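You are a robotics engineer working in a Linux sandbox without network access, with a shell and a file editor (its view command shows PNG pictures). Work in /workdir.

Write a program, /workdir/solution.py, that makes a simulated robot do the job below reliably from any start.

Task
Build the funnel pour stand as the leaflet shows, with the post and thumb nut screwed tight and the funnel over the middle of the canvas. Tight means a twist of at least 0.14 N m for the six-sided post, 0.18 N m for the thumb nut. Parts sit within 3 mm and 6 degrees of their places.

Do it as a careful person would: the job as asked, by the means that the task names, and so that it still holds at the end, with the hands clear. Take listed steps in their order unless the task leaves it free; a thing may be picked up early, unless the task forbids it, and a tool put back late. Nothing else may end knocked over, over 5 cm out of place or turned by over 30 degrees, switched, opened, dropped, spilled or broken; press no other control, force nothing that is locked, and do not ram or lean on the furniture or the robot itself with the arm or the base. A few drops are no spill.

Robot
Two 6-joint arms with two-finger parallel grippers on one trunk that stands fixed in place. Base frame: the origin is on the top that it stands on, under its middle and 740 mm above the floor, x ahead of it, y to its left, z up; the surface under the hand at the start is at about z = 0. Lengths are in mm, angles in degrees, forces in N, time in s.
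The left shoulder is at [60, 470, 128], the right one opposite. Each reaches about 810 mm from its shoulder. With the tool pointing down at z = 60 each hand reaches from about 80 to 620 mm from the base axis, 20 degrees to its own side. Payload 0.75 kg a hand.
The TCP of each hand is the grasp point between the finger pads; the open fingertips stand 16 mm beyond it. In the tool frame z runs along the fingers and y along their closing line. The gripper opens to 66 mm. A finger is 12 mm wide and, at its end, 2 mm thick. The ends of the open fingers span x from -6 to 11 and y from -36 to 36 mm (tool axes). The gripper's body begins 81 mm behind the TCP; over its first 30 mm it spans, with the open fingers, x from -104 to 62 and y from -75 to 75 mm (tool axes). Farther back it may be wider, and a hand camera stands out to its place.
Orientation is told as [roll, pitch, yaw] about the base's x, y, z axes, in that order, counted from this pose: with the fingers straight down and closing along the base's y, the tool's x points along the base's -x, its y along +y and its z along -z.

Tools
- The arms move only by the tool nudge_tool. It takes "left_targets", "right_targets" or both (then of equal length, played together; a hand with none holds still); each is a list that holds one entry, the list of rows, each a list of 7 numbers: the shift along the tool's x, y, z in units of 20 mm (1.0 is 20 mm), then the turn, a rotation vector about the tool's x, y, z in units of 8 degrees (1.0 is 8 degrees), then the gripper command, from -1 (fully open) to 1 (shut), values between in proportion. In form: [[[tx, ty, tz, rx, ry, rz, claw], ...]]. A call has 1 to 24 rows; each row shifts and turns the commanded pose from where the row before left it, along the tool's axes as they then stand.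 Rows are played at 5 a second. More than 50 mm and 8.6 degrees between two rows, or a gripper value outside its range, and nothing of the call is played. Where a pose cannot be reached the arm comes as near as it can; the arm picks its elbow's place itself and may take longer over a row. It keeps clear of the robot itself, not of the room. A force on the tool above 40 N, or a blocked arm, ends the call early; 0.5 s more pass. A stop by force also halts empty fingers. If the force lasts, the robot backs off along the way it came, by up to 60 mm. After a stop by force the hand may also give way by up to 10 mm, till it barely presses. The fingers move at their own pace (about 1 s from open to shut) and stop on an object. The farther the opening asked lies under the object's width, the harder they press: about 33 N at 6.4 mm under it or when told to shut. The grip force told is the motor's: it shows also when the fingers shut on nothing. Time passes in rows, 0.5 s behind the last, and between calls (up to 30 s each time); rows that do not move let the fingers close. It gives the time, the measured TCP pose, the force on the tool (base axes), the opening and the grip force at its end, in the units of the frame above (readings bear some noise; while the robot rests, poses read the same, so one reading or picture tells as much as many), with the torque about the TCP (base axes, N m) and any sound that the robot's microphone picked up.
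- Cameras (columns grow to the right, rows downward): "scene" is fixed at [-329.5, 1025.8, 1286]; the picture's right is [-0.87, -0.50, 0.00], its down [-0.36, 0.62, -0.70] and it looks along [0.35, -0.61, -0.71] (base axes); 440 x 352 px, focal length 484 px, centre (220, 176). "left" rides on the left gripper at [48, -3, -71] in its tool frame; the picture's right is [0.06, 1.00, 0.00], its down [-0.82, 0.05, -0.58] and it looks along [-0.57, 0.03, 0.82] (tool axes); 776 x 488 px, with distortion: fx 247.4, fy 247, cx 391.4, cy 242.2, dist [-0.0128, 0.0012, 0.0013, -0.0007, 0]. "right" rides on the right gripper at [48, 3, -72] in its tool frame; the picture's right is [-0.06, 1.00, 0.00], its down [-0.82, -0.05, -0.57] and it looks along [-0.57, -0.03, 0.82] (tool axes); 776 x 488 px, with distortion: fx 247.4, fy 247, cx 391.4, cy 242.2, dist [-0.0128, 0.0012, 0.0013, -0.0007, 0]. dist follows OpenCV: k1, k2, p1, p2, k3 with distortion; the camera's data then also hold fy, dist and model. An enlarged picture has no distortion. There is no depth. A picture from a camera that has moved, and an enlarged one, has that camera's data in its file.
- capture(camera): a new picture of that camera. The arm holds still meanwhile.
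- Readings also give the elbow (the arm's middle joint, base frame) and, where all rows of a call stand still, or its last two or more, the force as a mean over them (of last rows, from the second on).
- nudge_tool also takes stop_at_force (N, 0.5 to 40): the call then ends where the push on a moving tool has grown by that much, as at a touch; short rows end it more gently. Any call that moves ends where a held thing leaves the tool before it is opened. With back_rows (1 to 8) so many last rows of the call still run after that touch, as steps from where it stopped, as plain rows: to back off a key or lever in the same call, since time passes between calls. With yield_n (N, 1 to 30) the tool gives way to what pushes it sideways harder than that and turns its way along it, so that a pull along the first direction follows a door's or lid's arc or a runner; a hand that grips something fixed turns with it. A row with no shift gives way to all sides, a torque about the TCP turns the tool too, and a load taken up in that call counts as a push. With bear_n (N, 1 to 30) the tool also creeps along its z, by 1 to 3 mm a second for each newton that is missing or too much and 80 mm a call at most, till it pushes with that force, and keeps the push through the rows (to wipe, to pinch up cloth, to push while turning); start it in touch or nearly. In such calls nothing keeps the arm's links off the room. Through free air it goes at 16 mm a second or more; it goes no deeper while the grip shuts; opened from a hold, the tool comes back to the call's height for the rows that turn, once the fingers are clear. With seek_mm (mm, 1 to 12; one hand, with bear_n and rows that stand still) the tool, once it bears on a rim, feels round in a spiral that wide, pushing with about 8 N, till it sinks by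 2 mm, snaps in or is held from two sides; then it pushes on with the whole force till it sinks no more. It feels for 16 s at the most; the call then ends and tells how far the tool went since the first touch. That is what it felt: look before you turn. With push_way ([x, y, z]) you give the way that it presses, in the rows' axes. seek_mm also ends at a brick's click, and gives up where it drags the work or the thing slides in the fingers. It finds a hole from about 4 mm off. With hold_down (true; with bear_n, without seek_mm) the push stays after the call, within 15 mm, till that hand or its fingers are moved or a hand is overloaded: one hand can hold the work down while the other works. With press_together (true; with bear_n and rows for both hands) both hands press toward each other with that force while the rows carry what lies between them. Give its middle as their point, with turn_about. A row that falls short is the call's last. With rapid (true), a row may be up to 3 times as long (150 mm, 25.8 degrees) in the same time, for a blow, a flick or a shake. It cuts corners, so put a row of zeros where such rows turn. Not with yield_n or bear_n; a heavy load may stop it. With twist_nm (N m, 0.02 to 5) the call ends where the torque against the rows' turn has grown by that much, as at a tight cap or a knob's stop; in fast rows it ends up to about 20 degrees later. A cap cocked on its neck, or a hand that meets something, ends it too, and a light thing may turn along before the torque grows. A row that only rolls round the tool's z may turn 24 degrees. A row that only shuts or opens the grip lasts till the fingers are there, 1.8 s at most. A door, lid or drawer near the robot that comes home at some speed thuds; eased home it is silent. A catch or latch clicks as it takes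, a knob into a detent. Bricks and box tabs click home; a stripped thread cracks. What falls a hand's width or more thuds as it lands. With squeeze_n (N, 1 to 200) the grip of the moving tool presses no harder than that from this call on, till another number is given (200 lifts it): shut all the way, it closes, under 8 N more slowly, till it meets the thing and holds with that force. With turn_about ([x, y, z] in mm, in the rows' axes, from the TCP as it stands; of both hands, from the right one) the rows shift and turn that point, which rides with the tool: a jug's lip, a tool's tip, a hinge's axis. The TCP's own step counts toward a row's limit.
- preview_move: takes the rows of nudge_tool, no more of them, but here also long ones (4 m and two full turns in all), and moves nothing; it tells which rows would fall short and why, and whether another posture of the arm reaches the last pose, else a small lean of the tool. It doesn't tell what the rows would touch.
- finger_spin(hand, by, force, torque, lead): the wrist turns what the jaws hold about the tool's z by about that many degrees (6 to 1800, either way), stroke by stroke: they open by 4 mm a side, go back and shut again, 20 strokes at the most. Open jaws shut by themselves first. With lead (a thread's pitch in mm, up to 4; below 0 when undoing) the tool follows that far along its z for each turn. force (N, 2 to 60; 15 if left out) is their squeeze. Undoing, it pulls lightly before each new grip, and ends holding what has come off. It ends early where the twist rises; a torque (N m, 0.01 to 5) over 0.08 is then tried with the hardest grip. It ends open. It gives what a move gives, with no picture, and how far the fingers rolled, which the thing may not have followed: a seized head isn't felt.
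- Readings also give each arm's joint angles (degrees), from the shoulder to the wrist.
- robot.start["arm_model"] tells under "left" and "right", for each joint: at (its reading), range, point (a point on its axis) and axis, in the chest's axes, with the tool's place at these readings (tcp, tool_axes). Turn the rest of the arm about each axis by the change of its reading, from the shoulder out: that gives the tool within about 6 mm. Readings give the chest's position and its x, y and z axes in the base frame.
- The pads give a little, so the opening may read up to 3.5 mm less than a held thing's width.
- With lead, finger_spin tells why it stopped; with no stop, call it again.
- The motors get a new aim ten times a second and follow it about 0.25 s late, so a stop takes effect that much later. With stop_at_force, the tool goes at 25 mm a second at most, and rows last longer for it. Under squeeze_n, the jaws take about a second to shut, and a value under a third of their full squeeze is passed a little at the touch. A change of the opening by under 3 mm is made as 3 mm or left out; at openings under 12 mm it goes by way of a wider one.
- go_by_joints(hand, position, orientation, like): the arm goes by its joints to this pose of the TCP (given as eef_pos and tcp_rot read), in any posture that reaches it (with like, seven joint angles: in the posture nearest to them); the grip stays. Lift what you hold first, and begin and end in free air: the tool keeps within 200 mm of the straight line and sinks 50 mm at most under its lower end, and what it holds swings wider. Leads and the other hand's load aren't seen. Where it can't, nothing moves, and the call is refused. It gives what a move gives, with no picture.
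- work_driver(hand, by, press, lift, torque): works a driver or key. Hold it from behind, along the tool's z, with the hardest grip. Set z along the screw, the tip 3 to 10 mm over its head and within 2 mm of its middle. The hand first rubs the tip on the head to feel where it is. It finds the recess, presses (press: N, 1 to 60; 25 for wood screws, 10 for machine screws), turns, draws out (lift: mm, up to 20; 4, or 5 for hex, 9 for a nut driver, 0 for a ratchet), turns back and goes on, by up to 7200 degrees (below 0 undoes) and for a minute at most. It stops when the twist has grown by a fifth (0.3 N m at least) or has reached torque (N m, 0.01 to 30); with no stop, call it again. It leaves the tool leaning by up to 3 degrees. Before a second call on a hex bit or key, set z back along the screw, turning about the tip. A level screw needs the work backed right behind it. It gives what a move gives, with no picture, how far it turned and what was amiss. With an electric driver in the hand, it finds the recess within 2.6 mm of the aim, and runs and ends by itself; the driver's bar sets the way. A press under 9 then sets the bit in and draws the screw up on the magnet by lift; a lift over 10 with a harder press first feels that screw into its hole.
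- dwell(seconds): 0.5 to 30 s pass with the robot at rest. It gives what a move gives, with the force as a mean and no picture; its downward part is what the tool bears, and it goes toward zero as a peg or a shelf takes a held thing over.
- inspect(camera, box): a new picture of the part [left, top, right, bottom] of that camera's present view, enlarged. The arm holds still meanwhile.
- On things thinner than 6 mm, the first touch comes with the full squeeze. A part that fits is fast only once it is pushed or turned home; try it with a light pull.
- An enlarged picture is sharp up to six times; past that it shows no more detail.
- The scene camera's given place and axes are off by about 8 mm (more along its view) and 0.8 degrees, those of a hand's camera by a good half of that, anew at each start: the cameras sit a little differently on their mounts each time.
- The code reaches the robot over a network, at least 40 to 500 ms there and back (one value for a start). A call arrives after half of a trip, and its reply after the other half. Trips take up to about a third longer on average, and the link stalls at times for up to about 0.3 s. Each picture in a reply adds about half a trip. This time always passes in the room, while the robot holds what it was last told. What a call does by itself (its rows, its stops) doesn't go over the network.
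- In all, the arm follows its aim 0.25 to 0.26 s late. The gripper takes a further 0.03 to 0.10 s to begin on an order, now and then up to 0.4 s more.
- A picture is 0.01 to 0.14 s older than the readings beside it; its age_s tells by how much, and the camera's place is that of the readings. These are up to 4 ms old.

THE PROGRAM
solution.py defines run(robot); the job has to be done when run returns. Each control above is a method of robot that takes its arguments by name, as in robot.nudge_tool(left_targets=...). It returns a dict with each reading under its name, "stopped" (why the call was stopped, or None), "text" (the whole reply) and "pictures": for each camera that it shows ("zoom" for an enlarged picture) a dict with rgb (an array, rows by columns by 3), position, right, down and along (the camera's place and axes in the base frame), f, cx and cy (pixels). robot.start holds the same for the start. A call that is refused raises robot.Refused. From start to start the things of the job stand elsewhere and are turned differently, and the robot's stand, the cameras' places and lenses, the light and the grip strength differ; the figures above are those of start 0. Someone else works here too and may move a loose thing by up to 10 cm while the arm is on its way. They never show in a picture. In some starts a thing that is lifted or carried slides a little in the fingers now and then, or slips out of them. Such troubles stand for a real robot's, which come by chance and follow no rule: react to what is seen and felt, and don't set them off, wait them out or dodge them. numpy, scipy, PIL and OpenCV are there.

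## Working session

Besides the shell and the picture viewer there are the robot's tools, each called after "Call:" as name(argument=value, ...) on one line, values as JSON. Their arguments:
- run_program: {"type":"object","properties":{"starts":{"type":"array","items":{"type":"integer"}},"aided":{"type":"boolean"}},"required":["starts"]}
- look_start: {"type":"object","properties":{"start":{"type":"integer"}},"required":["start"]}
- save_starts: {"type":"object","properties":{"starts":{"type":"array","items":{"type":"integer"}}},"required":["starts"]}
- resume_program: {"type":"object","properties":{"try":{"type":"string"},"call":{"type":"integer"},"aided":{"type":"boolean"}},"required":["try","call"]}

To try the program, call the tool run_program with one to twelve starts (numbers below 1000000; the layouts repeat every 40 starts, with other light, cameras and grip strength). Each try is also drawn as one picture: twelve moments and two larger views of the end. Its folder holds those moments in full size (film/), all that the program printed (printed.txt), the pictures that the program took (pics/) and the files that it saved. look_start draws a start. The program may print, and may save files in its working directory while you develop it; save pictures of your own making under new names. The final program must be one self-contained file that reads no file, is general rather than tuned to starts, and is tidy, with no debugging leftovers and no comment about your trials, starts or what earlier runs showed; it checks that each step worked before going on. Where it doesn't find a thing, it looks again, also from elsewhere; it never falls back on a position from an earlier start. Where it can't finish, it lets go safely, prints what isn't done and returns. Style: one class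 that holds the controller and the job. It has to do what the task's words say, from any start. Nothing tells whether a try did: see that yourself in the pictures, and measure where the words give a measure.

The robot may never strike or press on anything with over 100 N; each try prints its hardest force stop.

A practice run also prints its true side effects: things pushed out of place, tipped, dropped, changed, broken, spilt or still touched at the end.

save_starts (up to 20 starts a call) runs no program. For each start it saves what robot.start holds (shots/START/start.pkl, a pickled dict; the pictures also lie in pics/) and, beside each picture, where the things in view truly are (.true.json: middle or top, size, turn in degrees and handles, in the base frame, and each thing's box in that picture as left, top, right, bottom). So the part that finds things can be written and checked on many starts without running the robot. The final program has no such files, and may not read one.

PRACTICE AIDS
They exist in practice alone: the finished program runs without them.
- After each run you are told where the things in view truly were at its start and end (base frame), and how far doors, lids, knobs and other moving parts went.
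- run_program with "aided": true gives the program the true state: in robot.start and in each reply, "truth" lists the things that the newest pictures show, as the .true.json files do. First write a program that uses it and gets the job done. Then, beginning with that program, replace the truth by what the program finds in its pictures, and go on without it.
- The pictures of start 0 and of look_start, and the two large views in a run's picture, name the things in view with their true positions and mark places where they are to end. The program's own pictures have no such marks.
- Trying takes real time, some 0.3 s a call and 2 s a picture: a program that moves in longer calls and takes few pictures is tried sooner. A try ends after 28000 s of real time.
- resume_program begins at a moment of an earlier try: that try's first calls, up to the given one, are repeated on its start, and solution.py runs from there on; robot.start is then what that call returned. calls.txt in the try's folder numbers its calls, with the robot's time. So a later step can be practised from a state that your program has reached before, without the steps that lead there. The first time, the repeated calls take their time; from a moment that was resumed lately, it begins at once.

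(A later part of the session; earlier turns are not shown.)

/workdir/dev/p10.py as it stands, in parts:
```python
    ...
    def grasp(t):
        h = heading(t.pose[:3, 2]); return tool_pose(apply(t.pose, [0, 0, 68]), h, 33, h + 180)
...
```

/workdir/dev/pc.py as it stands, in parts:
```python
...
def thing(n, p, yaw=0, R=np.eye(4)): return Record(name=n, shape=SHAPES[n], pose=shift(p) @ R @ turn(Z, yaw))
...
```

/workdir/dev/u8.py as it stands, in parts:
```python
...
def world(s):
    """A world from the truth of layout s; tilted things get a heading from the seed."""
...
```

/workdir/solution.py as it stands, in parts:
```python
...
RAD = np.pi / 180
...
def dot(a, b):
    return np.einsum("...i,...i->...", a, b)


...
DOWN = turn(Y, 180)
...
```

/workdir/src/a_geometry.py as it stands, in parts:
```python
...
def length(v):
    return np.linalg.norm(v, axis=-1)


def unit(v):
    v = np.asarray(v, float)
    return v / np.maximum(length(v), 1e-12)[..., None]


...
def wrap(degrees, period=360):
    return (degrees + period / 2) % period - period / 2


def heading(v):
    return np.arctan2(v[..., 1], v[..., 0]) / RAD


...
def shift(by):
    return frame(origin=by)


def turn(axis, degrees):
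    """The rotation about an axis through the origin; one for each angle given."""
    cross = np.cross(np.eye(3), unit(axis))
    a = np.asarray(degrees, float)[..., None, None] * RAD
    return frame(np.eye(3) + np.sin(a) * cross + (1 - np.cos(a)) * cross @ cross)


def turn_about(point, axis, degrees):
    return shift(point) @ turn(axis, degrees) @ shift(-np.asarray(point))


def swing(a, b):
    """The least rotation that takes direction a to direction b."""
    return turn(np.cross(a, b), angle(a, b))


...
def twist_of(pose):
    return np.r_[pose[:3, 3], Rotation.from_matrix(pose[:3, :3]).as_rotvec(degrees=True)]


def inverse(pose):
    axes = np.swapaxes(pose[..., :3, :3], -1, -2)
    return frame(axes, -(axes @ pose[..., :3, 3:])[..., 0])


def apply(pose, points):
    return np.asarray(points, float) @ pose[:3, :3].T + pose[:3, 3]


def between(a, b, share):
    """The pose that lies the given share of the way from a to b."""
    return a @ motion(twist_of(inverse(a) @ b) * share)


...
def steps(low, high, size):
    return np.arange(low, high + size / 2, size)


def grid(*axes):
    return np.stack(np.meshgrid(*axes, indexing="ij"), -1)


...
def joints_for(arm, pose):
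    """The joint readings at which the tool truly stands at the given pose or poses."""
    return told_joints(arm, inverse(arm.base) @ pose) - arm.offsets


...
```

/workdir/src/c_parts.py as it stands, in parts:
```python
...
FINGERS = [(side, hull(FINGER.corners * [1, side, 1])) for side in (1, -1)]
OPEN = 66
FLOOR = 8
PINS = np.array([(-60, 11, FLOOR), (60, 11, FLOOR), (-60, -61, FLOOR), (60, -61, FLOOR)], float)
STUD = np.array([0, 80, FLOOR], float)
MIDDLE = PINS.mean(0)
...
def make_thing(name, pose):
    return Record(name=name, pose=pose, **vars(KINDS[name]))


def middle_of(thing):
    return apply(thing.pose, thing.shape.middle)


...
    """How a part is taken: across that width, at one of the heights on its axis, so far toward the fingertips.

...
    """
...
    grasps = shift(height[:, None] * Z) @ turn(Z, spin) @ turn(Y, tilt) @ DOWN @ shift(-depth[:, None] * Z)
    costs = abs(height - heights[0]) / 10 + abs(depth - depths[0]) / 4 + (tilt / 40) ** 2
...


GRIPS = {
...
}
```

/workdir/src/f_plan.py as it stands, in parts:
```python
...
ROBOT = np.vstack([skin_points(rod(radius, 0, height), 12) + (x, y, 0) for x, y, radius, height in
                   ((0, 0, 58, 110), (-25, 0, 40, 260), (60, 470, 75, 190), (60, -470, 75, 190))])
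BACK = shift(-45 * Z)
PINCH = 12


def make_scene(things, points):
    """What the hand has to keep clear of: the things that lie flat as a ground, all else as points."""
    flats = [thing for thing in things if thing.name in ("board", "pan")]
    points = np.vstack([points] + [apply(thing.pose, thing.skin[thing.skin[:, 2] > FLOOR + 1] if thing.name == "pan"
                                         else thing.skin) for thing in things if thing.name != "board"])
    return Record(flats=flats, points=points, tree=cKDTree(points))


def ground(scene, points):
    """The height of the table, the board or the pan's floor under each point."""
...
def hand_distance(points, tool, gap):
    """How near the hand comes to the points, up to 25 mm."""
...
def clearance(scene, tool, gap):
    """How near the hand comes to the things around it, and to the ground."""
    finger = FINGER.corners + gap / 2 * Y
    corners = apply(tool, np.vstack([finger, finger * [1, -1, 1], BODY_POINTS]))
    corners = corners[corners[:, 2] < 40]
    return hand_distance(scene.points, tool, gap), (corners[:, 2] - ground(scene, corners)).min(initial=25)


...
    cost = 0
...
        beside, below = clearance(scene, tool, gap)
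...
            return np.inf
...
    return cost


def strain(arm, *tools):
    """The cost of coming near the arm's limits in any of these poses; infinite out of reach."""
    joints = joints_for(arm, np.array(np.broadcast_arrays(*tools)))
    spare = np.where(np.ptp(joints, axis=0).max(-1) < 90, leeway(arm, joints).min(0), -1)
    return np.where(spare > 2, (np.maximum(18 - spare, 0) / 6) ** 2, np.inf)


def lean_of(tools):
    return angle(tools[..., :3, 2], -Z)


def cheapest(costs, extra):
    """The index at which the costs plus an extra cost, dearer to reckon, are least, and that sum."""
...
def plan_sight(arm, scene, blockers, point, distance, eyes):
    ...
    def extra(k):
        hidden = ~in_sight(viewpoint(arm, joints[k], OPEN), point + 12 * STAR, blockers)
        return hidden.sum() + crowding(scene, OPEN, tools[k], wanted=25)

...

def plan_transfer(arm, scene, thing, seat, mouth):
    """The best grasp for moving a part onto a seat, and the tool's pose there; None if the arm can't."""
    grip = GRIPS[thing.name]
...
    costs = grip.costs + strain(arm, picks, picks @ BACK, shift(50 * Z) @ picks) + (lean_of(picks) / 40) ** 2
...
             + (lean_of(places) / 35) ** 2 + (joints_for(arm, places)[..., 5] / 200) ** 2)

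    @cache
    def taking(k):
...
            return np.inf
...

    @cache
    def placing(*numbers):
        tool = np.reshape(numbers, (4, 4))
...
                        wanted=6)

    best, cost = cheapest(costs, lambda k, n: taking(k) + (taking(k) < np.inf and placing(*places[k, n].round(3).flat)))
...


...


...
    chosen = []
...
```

```bash
cd /workdir && df -h /workdir /tmp | cat && du -sh runs && python3 - <<'EOF'
import re
p='/workdir/src/f_plan.py'; s=open(p).read()
a=s.index('def plan_transfer'); 
s=s[:a]+'''def plan_transfer(arm, scene, thing, seat, mouth):
    """The best grasp for moving a part onto a seat, and the tool's pose there; None if the arm can't."""
    grip = GRIPS[thing.name]
    picks, own = thing.pose @ grip.grasps, apply(thing.pose, thing.skin)
    costs = grip.costs + strain(arm, picks, picks @ BACK, shift(50 * Z) @ picks) + (lean_of(picks) / 40) ** 2
    usable = (costs < np.inf) & (lean_of(picks) < 80) & (abs(picks[:, 2, 1]) < 0.75)
    grasps, picks = grip.grasps[usable], picks[usable]
    places = seat @ turn(Z, np.arange(0, 360, grip.period or 15)) @ grasps[:, None]
    costs = (costs[usable, None] + strain(arm, places, shift((mouth + 18) * Z) @ places, places @ shift(-25 * Z))
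             + (lean_of(places) / 35) ** 2 + (joints_for(arm, places)[..., 5] / 200) ** 2)

    @cache
    def taking(k):
        if hand_distance(own, picks[k], grip.wide) < 2:
            return np.inf
        return crowding(scene, grip.wide, picks[k], picks[k] @ shift(-20 * Z)) + crowding(scene, OPEN, picks[k] @ BACK) / 2

    @cache
    def placing(*numbers):
        tool = np.reshape(numbers, (4, 4))
        return crowding(scene, grip.wide, tool, tool @ shift(-25 * Z), shift(mouth / 2 * Z) @ tool, shift(mouth * Z) @ tool,
                        wanted=6)

    best, cost = cheapest(costs, lambda k, n: taking(k) + (taking(k) < np.inf and placing(*places[k, n].round(3).flat)))
    return best and Record(arm=arm, grasp=grasps[best[0]], place=places[best], seat=seat, mouth=mouth, cost=cost)


def best_plan(plans):
    return min(filter(None, plans), key=lambda plan: plan.cost, default=None)


def free_spots(scene, near, radius, count):
    """Level places with room for a thing of that radius and for the hand, best near the given point."""
    spots = grid(steps(140, 470, 15), steps(-450, 450, 15), [0]).reshape(-1, 3)
    levels = np.array([ground(scene, spots + (radius + 5) * way) for way in turn(Z, steps(0, 315, 45))[:, :3, 0]])
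    spots[:, 2] = levels[0]
    room = cKDTree(scene.points[:, :2]).query(spots[:, :2])[0] - radius
    costs = length(spots - near) / 100 + (np.maximum(70 - room, 0) / 20) ** 2
    costs[(np.ptp(levels, axis=0) > 0) | (levels[0] >= FLOOR) | (room < 12)] = np.inf
    chosen = []
    while len(chosen) < count and costs.min() < np.inf:
        chosen.append(spots[costs.argmin()])
        costs[length(spots - chosen[-1]) < 70] = np.inf
    return chosen


def rests_at(thing, spot, arm):
    """Poses in which a part can be left at the spot: standing, or lying with its top toward the arm."""
    poses = [turn(Z, heading(arm.shoulder - spot) + yaw) @ turn(Y, tilt)
             for tilt in GRIPS[thing.name].rests for yaw in ((0, -70, 70) if tilt else (0,))]
    return [shift(spot - apply(pose, thing.shape.middle) * [1, 1, 0] - apply(pose, thing.shape.corners)[:, 2].min() * Z) @ pose
            for pose in poses]


def plan_move(arms, scene, thing, seat):
    """The best first move toward the seat: straight onto it, or to a rest where the part can be grasped anew."""
    mouth = GRIPS[thing.name].mouth
    best = best_plan(plan_transfer(arm, scene, thing, seat, mouth) for arm in arms)
    if best and best.cost < 12:
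        return best
    for spot in free_spots(scene, middle_of(thing), thing.shape.radius, 5):
        arm = min(arms, key=lambda arm: length(arm.shoulder - spot))
        for rest in rests_at(thing, spot, arm):
            first = plan_transfer(arm, scene, thing, rest, 0)
            then = first and best_plan(plan_transfer(other, scene, make_thing(thing.name, rest), seat, mouth) for other in arms)
            if then:
                first.cost += then.cost + 3
                best = best_plan([best, first])
        if best and best.cost < 18:
            break
    return best


def tool_at_seat(tool, grip, seat, period):
    """The pose, turned least from the tool's, at which a part held with that grip sits on the seat."""
    tool = swing((tool @ grip)[:3, 2], seat[:3, 2]) @ tool
    if period:
        tool = turn(seat[:3, 2], -wrap(heading((inverse(seat) @ tool @ grip)[:3, 0]), period)) @ tool
    return shift(seat[:3, 3] - (tool @ grip)[:3, 3]) @ tool


def canvas_stances(pose, grasp, props, tilt):
    """Two poses at a resting canvas: with the open lower finger at its edge, and holding it tilted on its farthest prop.

    The hand is too wide to lie level so near the table, so it always comes at a tilt.
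    """
    way = unit(grasp[:3, 2] * [1, 1, 0])
    edge, prop = grasp[:3, 3] * [1, 1, 0] - PINCH * way, way * dot(apply(inverse(pose), props), way).max()
    return (pose @ turn_about(edge, np.cross(Z, way), tilt) @ shift((OPEN / 2 - 8) * Z) @ grasp,
            pose @ turn_about(prop, np.cross(Z, way), tilt) @ grasp)


def riser_tops(seat):
    return apply(seat @ shift(-MIDDLE), (PINS[:, None] + 11.5 * turn(Z, steps(0, 330, 30))[:, :3, 0]).reshape(-1, 3))


def plan_canvas(arm, scene, pose, props, seat):
    """The best pinch for moving the canvas from its props onto the risers, and the tilts; None if the arm can't."""
    choices = grid(steps(0, 270, 90), steps(-30, 30, 10), steps(-40, 40, 10), (-90, 90)).reshape(-1, 4)
    side, skew, aside, roll = choices[(choices[:, 0] % 180 > 0) | (abs(choices[:, 2]) < 30)].T
    grasps = (turn(Z, side) @ shift(np.c_[np.where(side % 180, -50, -75), aside, np.full(len(side), 8)])
              @ turn(Z, skew) @ shift(PINCH * X) @ turn(Y, 90) @ turn(Z, roll))

    def stance(poses, grasp, props, tilts):
        options = [(pose, tilt) for pose in poses for tilt in tilts]
        under, holding = np.swapaxes([canvas_stances(pose, grasp, props, tilt) for pose, tilt in options], 0, 1)
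        under = shift(-4 * Z) @ under
        costs = strain(arm, under, under @ BACK, holding, shift(40 * Z) @ holding) + [(tilt / 20) ** 2 for _, tilt in options]
        best, cost = cheapest(costs, lambda k: crowding(scene, OPEN, under[k], under[k] @ BACK) + crowding(scene, 16, holding[k]))
        return best and options[best[0]], cost

    @cache
    def ends(k):
        pick, cost = stance([pose], grasps[k], props, steps(15, 35, 5))
        place, more = stance([seat, seat @ turn(Z, 180)], grasps[k], riser_tops(seat), steps(15, 30, 5)) if pick else (None, 0)
        return Record(arm=arm, grasp=grasps[k], pick=pick, place=place, cost=costs[k] + cost + more)

    costs = (skew / 15) ** 2 + (aside / 20) ** 2
    best, _ = cheapest(costs, lambda k: ends(k).cost - costs[k])
    return best and ends(best[0])


def plan_shove(arms, scene, tools, move, gap, costs=0):
    """The arm, and the one of these tool poses, from which the move (in the base frame) is easiest to make."""
    costs = costs + (lean_of(tools) / 25) ** 2 + [strain(arm, tools, tools @ BACK, move @ tools) for arm in arms]
    best, _ = cheapest(costs, lambda _, k: crowding(scene, gap, tools[k], tools[k] @ BACK, move @ tools[k]))
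    return best and Record(arm=arms[best[0]], tool=tools[best[1]], move=move, gap=gap)


def pan_strain(left, right, poses):
    """How hard the pins, the stud and the canvas's middle are to work at, for each place of the pan."""
    def beyond(points, centre, limit, sign=1):
        places = (poses[..., None, :2, :2] @ np.atleast_2d(points)[:, :2, None])[..., 0] + poses[..., None, :2, 3]
        return np.maximum(sign * (length(places - centre[:2]) - limit), 0).max(-1)

    return ((beyond(STUD, right.shoulder, 485) / 15) ** 2 + (beyond(MIDDLE, right.shoulder, 525) / 30) ** 2
            + (beyond(PINS, left.shoulder, 555) / 30) ** 2
            + (beyond(PINS, np.zeros(2), 155, -1) / 15) ** 2 + (beyond(STUD, np.zeros(2), 190, -1) / 10) ** 2)


def plan_pan_place(left, right, pan, things, yaw):
    """The place, on a free straight way and turned little from that yaw, at which both arms can do their work best."""
    low = np.vstack([ROBOT] + [apply(thing.pose, thing.skin) for thing in things])
    low = low[(low[:, 2] < 25) & (length(low - pan.pose[:3, 3]) < 420)]
    moves = grid(steps(-240, 60, 5), steps(-80, 80, 4), steps(-20, 20, 5)).reshape(-1, 3)
    poses = shift(moves * [1, 1, 0]) @ pan.pose @ turn(Z, moves[:, 2])

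    def room(pose):
        return abs(apply(inverse(pose), low)[:, :2]).max(1).min() - 110

    def extra(k):
        way = length(moves[k] * [1, 1, 2])
        for share in (1, 0.5, 0.25, 0.75, 0.1):
            if room(between(pan.pose, poses[k], share)) < min(10, now + share * way / 8 - 1):
                return np.inf
        return 0

    now = room(pan.pose)
    costs = (pan_strain(left, right, poses) + length(moves * [1, 1, 4]) / 80 + 0.5 * moves.any(1)
             + np.maximum(abs(wrap(heading(poses[:, :3, 0]) - yaw)) - 20, 0) ** 2)
    return poses[cheapest(costs, extra)[0]]


def plan_drag(arms, scene, pan, goal):
    """The best pinch on the rim for sliding the pan to the goal: where the force has to act, and pulling if it can."""
    side, along, spin, lean = grid(steps(0, 270, 90), steps(-90, 90, 10), (0, 180), steps(-30, 30, 15)).reshape(-1, 4).T
    tips = turn(Z, side) @ shift(np.c_[along, np.full(len(side), 108.5), 12.5 + abs(lean) / 12])
    tools, move = pan.pose @ tips @ turn(Z, spin) @ turn(Y, lean) @ DOWN @ shift(-13.5 * Z), goal @ inverse(pan.pose)
    twist, spots = twist_of(inverse(pan.pose) @ goal), tips[:, :2, 3]
    way = unit(twist[:2])
    aside = spots @ [way[1], -way[0]] - 85 ** 2 * twist[5] * RAD / max(length(twist[:2]), 5)
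    costs = (aside / 15) ** 2 + 1.5 * (spots @ way < 0) + 99 * (length((move @ tools)[:, :2, 3]) < 140)
    return plan_shove(arms, scene, tools, move, 24, costs)


def plan_push(arms, scene, canvas, goal, extra):
    """Two open fingertips against the side of the canvas that stands out most from the goal, pushing so much extra."""
    sides = turn(Z, steps(0, 270, 90)) @ shift([(75, 0, 0), (50, 0, 0)] * 2)
    gaps = np.array([apply(inverse(goal @ side), apply(canvas.pose @ side, [-30 * Y, 30 * Y]))[:, 0].max() for side in sides])
    side, start = goal @ sides[gaps.argmax()], gaps.max() + 6
    tools = np.array([side @ shift((start + reach, 0, 22)) @ turn(Z, spin) @ DOWN for spin, reach in ((180, 7.2), (0, 11.6))])
    return plan_shove(arms, scene, tools, shift(-(start + extra) * side[:3, 0]), 56, np.array([0, 1]))


def plan_ring_turn(arms, scene, ring, degrees):
    """A grip round the ring for turning the ring arm about the post."""
    spin, lean = grid((0, 180), steps(-30, 30, 15)).reshape(-1, 2).T
    tools = ring.pose @ shift((105, 0, 5)) @ turn(Z, spin) @ turn(Y, lean) @ DOWN @ shift(-12 * Z)
    return plan_shove(arms, scene, tools, turn_about(ring.pose[:3, 3], Z, degrees), OPEN)
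'''
s=s.replace('''def crowding(scene, tool, gap, wanted=9):
    """The cost of too little room around the hand; infinite if it would touch."""
    beside, below = clearance(scene, tool, gap)
    return (3 * max(1 - beside / wanted, 0)) ** 2 + max(3 - below, 0) ** 2 if min(beside, below) > 1.2 else np.inf
''','''def crowding(scene, gap, *tools, wanted=9):
    """The cost of too little room around the hand in any of these poses; infinite if it would touch."""
    cost = 0
    for tool in tools:
        beside, below = clearance(scene, tool, gap)
        if min(beside, below) < 1.2:
            return np.inf
        cost = max(cost, (3 * max(1 - beside / wanted, 0)) ** 2 + max(3 - below, 0) ** 2)
    return cost
''').replace('crowding(scene, tools[k], OPEN, 25)','crowding(scene, OPEN, tools[k], wanted=25)').replace('OPEN = 66\n','')
s=s.replace('BACK = shift(-45 * Z)\n','BACK = shift(-45 * Z)\nPINCH = 12\n')
open(p,'w').write(s)
p='/workdir/src/c_parts.py'; s=open(p).read()
a=s.index('def make_grip')
s=s[:a]+'''def make_grip(width, squeeze, heights, depths, mouth, rests, period=0, spins=steps(0, 345, 15)):
    """How a part is taken: across that width, at one of the heights on its axis, so far toward the fingertips.

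    It has to be lowered by mouth onto its seat, can be put aside at the tilts in rests,
    and looks the same after a turn by period (0 if its turn doesn't matter).
    """
    height, depth, spin, tilt = grid(heights, depths, spins, steps(-120, 120, 7.5)).reshape(-1, 4).T
    grasps = shift(height[:, None] * Z) @ turn(Z, spin) @ turn(Y, tilt) @ DOWN @ shift(-depth[:, None] * Z)
    costs = abs(height - heights[0]) / 10 + abs(depth - depths[0]) / 4 + (tilt / 40) ** 2
    return Record(width=width, wide=min(width + 12, OPEN), squeeze=squeeze, grasps=grasps, costs=costs, mouth=mouth,
                  rests=rests, period=period, plain=shift(heights[0] * Z) @ DOWN @ shift(-depths[0] * Z))


GRIPS = {
    "riser": make_grip(24.5, 20, [17], [7, 10, 12], 12, (0, 94)),
    "post": make_grip(21, 200, [62], [13], 9, (0, 90), spins=steps(0, 300, 60)),
    "sleeve": make_grip(20, 20, [32, 22], [4, 9, 12], 83, (0, 90)),
    "ring arm": make_grip(24, 200, [12], [9], 33, (0,), 360),
    "nut": make_grip(28.5, 200, [10], [9, 12], 5, (0, 90)),
    "funnel": make_grip(55.5, 20, [62], [6, 10], 25, (68,)),
    "divider": make_grip(14, 200, [36], [8], 21, (0,), 90),
}
'''
s=s.replace('CANVAS_TILT = 12.5\n','').replace('FLOOR = 8\n','OPEN = 66\nFLOOR = 8\n')
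open(p,'w').write(s)
EOF
cd dev && cat > u10.py <<'EOF'
from u8 import *
def final_pan(L,R,th,pan,loose,C,out):
    y0=heading(pan.pose[:3,0])
    for k in range(6):
        goal=plan_pan_place(L,R,pan,th+loose,y0); d=length(twist_of(inverse(pan.pose)@goal)*[1,1,0,0,0,2])
        if d<6: break
        goal=between(pan.pose,goal,min(1,80/d)); p=plan_drag([L,R],make_scene(th+loose,C),pan,goal); out.append(p.arm.hand[0] if p else 'NODRAG'); pan.pose=goal
    out.append('pan %s %.0f(%+.0f) r%.0f'%(pan.pose[:2,3].round(),heading(pan.pose[:3,0]),wrap(heading(pan.pose[:3,0])-y0),length(apply(pan.pose,STUD)[:2]-R.shoulder[:2])))
if __name__=='__main__':
  for s in [int(x) for x in sys.argv[1:]] or range(40):
    L,R,th,pan,loose,C=world(s); t0=time.time(); out=[]
    final_pan(L,R,th,pan,loose,C,out); t1=time.time()
    c=[t for t in loose if t.name=='canvas'][0]
    loose=[t for t in loose if t.name not in('canvas','riser')]+[make_thing('riser',pan.pose@shift(p)) for p in PINS]
    sc=make_scene(th+loose+[pan],C); seat=pan.pose@shift(MIDDLE+30*Z); props=apply(th[4].pose,th[4].shape.corners)
    for sh in (0,-32,32):
        p=plan_canvas(L,sc,shift(sh*th[4].pose[:3,0])@c.pose,props,seat)
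        out.append('| %d: '%sh+('NONE' if not p else '%.1f h%.0f t%.0f/%.0f at %s'%(p.cost,heading((p.pick[0]@p.grasp)[:3,2]),p.pick[1],p.place[1],p.grasp[:2,3].round())))
        if p and p.cost<8: break
    print(s,'%.0f+%.0fs'%(t1-t0,time.time()-t1),' '.join(out),flush=True)
EOF
export OMP_NUM_THREADS=1; (python3 u10.py $(seq 0 2 39) > /tmp/a.txt &  python3 u10.py $(seq 1 2 39) > /tmp/b.txt; wait); sort -n /tmp/a.txt /tmp/b.txt
```

```text
Filesystem      Size  Used Avail Use% Mounted on
/dev/vda        252G  2.6G   79G   4% /
/dev/vda        252G  2.6G   79G   4% /
1.1G	runs
0 0+13s pan [212.   6.] -179(+0) r425 | 0: 8.2 h-80 t35/30 at [-63.   2.] | -32: 5.1 h0 t25/25 at [ -0. -38.]
1 1+4s l l pan [201. -18.] -93(-3) r500 | 0: 5.1 h80 t30/25 at [-63.  -2.]
2 0+5s l l pan [197. -16.] -94(-4) r499 | 0: 5.3 h80 t30/25 at [-63.  -2.]
3 1+4s l l pan [196. -16.] -94(+0) r498 | 0: 4.9 h78 t30/25 at [63.  2.]
4 0+4s l pan [266.  12.] 99(+10) r486 | 0: 4.4 h77 t25/25 at [63.  2.]
5 1+4s l pan [269.  -3.] 90(-10) r484 | 0: 5.3 h73 t35/25 at [-63.  -2.]
6 0+5s l r pan [221. -20.] -103(-19) r494 | 0: 5.7 h-70 t25/20 at [-64.   4.]
7 3+5s l r pan [203. -58.] -97(-2) r460 | 0: 7.0 h-80 t25/20 at [-63.  -8.]
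8 0+12s l pan [275. -15.] -178(+5) r434 | 0: 9.6 h63 t30/30 at [65.  6.] | -32: 5.0 h3 t25/25 at [ -0. -38.]
9 8+4s l l pan [201. -16.] -93(-3) r502 | 0: 4.3 h-76 t15/20 at [63. -2.]
10 12+2s l l l pan [185.  29.] -87(+5) r544 | 0: 3.8 h80 t25/25 at [63.  2.]
11 1+4s l l pan [200. -16.] -93(+4) r500 | 0: 4.8 h-74 t25/20 at [63. -2.]
12 1+5s r pan [268. -13.] 94(-5) r469 | 0: 7.7 h70 t35/25 at [64.  4.]
13 0+5s l pan [264.  10.] 110(+15) r471 | 0: 5.3 h70 t25/25 at [-64.  -4.]
14 1+4s r l pan [201. -16.] -93(-3) r502 | 0: 4.7 h77 t30/25 at [63.  2.]
15 2+5s l r pan [225.   9.] -111(-18) r511 | 0: 5.3 h80 t30/25 at [63.  2.]
16 0+5s r pan [264.  13.] 102(+20) r483 | 0: 5.3 h80 t30/25 at [63.  2.]
17 0+4s r pan [206. -22.] -99(-15) r490 | 0: 4.6 h-76 t25/25 at [-63.   2.]
18 3+12s r pan [195. -23.] 18(+5) r535 | 0: 8.3 h90 t35/30 at [-63.   0.] | -32: 6.4 h-70 t25/25 at [64. -4.]
19 4+5s r l pan [220.  24.] -170(+8) r449 | 0: 5.3 h90 t30/30 at [63. -0.]
20 5+5s l r pan [192.  -3.] -89(+7) r514 | 0: 5.3 h80 t30/25 at [63.  2.]
21 0+5s r r pan [211. -21.] -103(-19) r487 | 0: 5.3 h-90 t35/25 at [-63.   0.]
22 0+5s r pan [220. -24.] -102(-14) r492 | 0: 6.0 h-75 t25/25 at [63. -2.]
23 21+3s l l l pan [184.  22.] -85(+5) r538 | 0: 3.8 h80 t25/25 at [63.  2.]
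24 5+3s l pan [186.  23.] -86(+20) r539 | 0: 3.8 h80 t25/25 at [-63.  -2.]
25 1+2s l l r pan [201. -20.] -93(-2) r497 | 0: 3.8 h74 t25/25 at [63.  2.]
26 0+9s l r pan [210. -63.] 16(+8) r500 | 0: 9.3 h-67 t15/20 at [-64.   4.] | -32: 5.5 h-17 t15/25 at [ 24. -39.]
27 0+4s r r pan [228. -16.] -112(-20) r489 | 0: 5.2 h-70 t25/25 at [64. -4.]
28 5+4s r l pan [250. -64.] 101(+10) r406 | 0: 6.8 h-65 t20/20 at [64. -4.]
29 6+5s r l pan [189. -24.] 8(+16) r539 | 0: 6.7 h-66 t35/25 at [-64.   4.]
30 9+3s r l l pan [188.  24.] -87(+2) r540 | 0: 3.8 h80 t25/25 at [63.  2.]
31 0+5s r r pan [197. -13.] -94(-11) r499 | 0: 5.2 h80 t30/25 at [63.  2.]
32 0+12s l pan [261. -14.] 176(+5) r424 | 0: 10.4 h70 t35/30 at [64.  4.] | -32: 5.1 h0 t25/25 at [ -0. -38.]
33 0+4s l r pan [216. -19.] -107(-16) r487 | 0: 5.3 h-70 t25/25 at [-64.   4.]
34 2+5s l r r pan [201.  -9.] -97(-7) r502 | 0: 5.1 h80 t30/25 at [63.  2.]
35 5+5s l l l pan [192.  -2.] -90(+0) r514 | 0: 5.3 h80 t30/25 at [63.  2.]
36 0+5s l pan [269.  12.] 102(+10) r484 | 0: 4.6 h77 t30/25 at [63.  2.]
37 0+4s l r pan [213. -23.] -103(-16) r487 | 0: 5.1 h-77 t25/20 at [-63.  -8.]
38 0+5s pan [267.   4.] 90(+0) r491 | 0: 5.0 h80 t30/25 at [63.  2.]
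39 0+5s l l pan [197. -16.] -94(-4) r499 | 0: 5.3 h80 t30/25 at [-63.  -2.]
```

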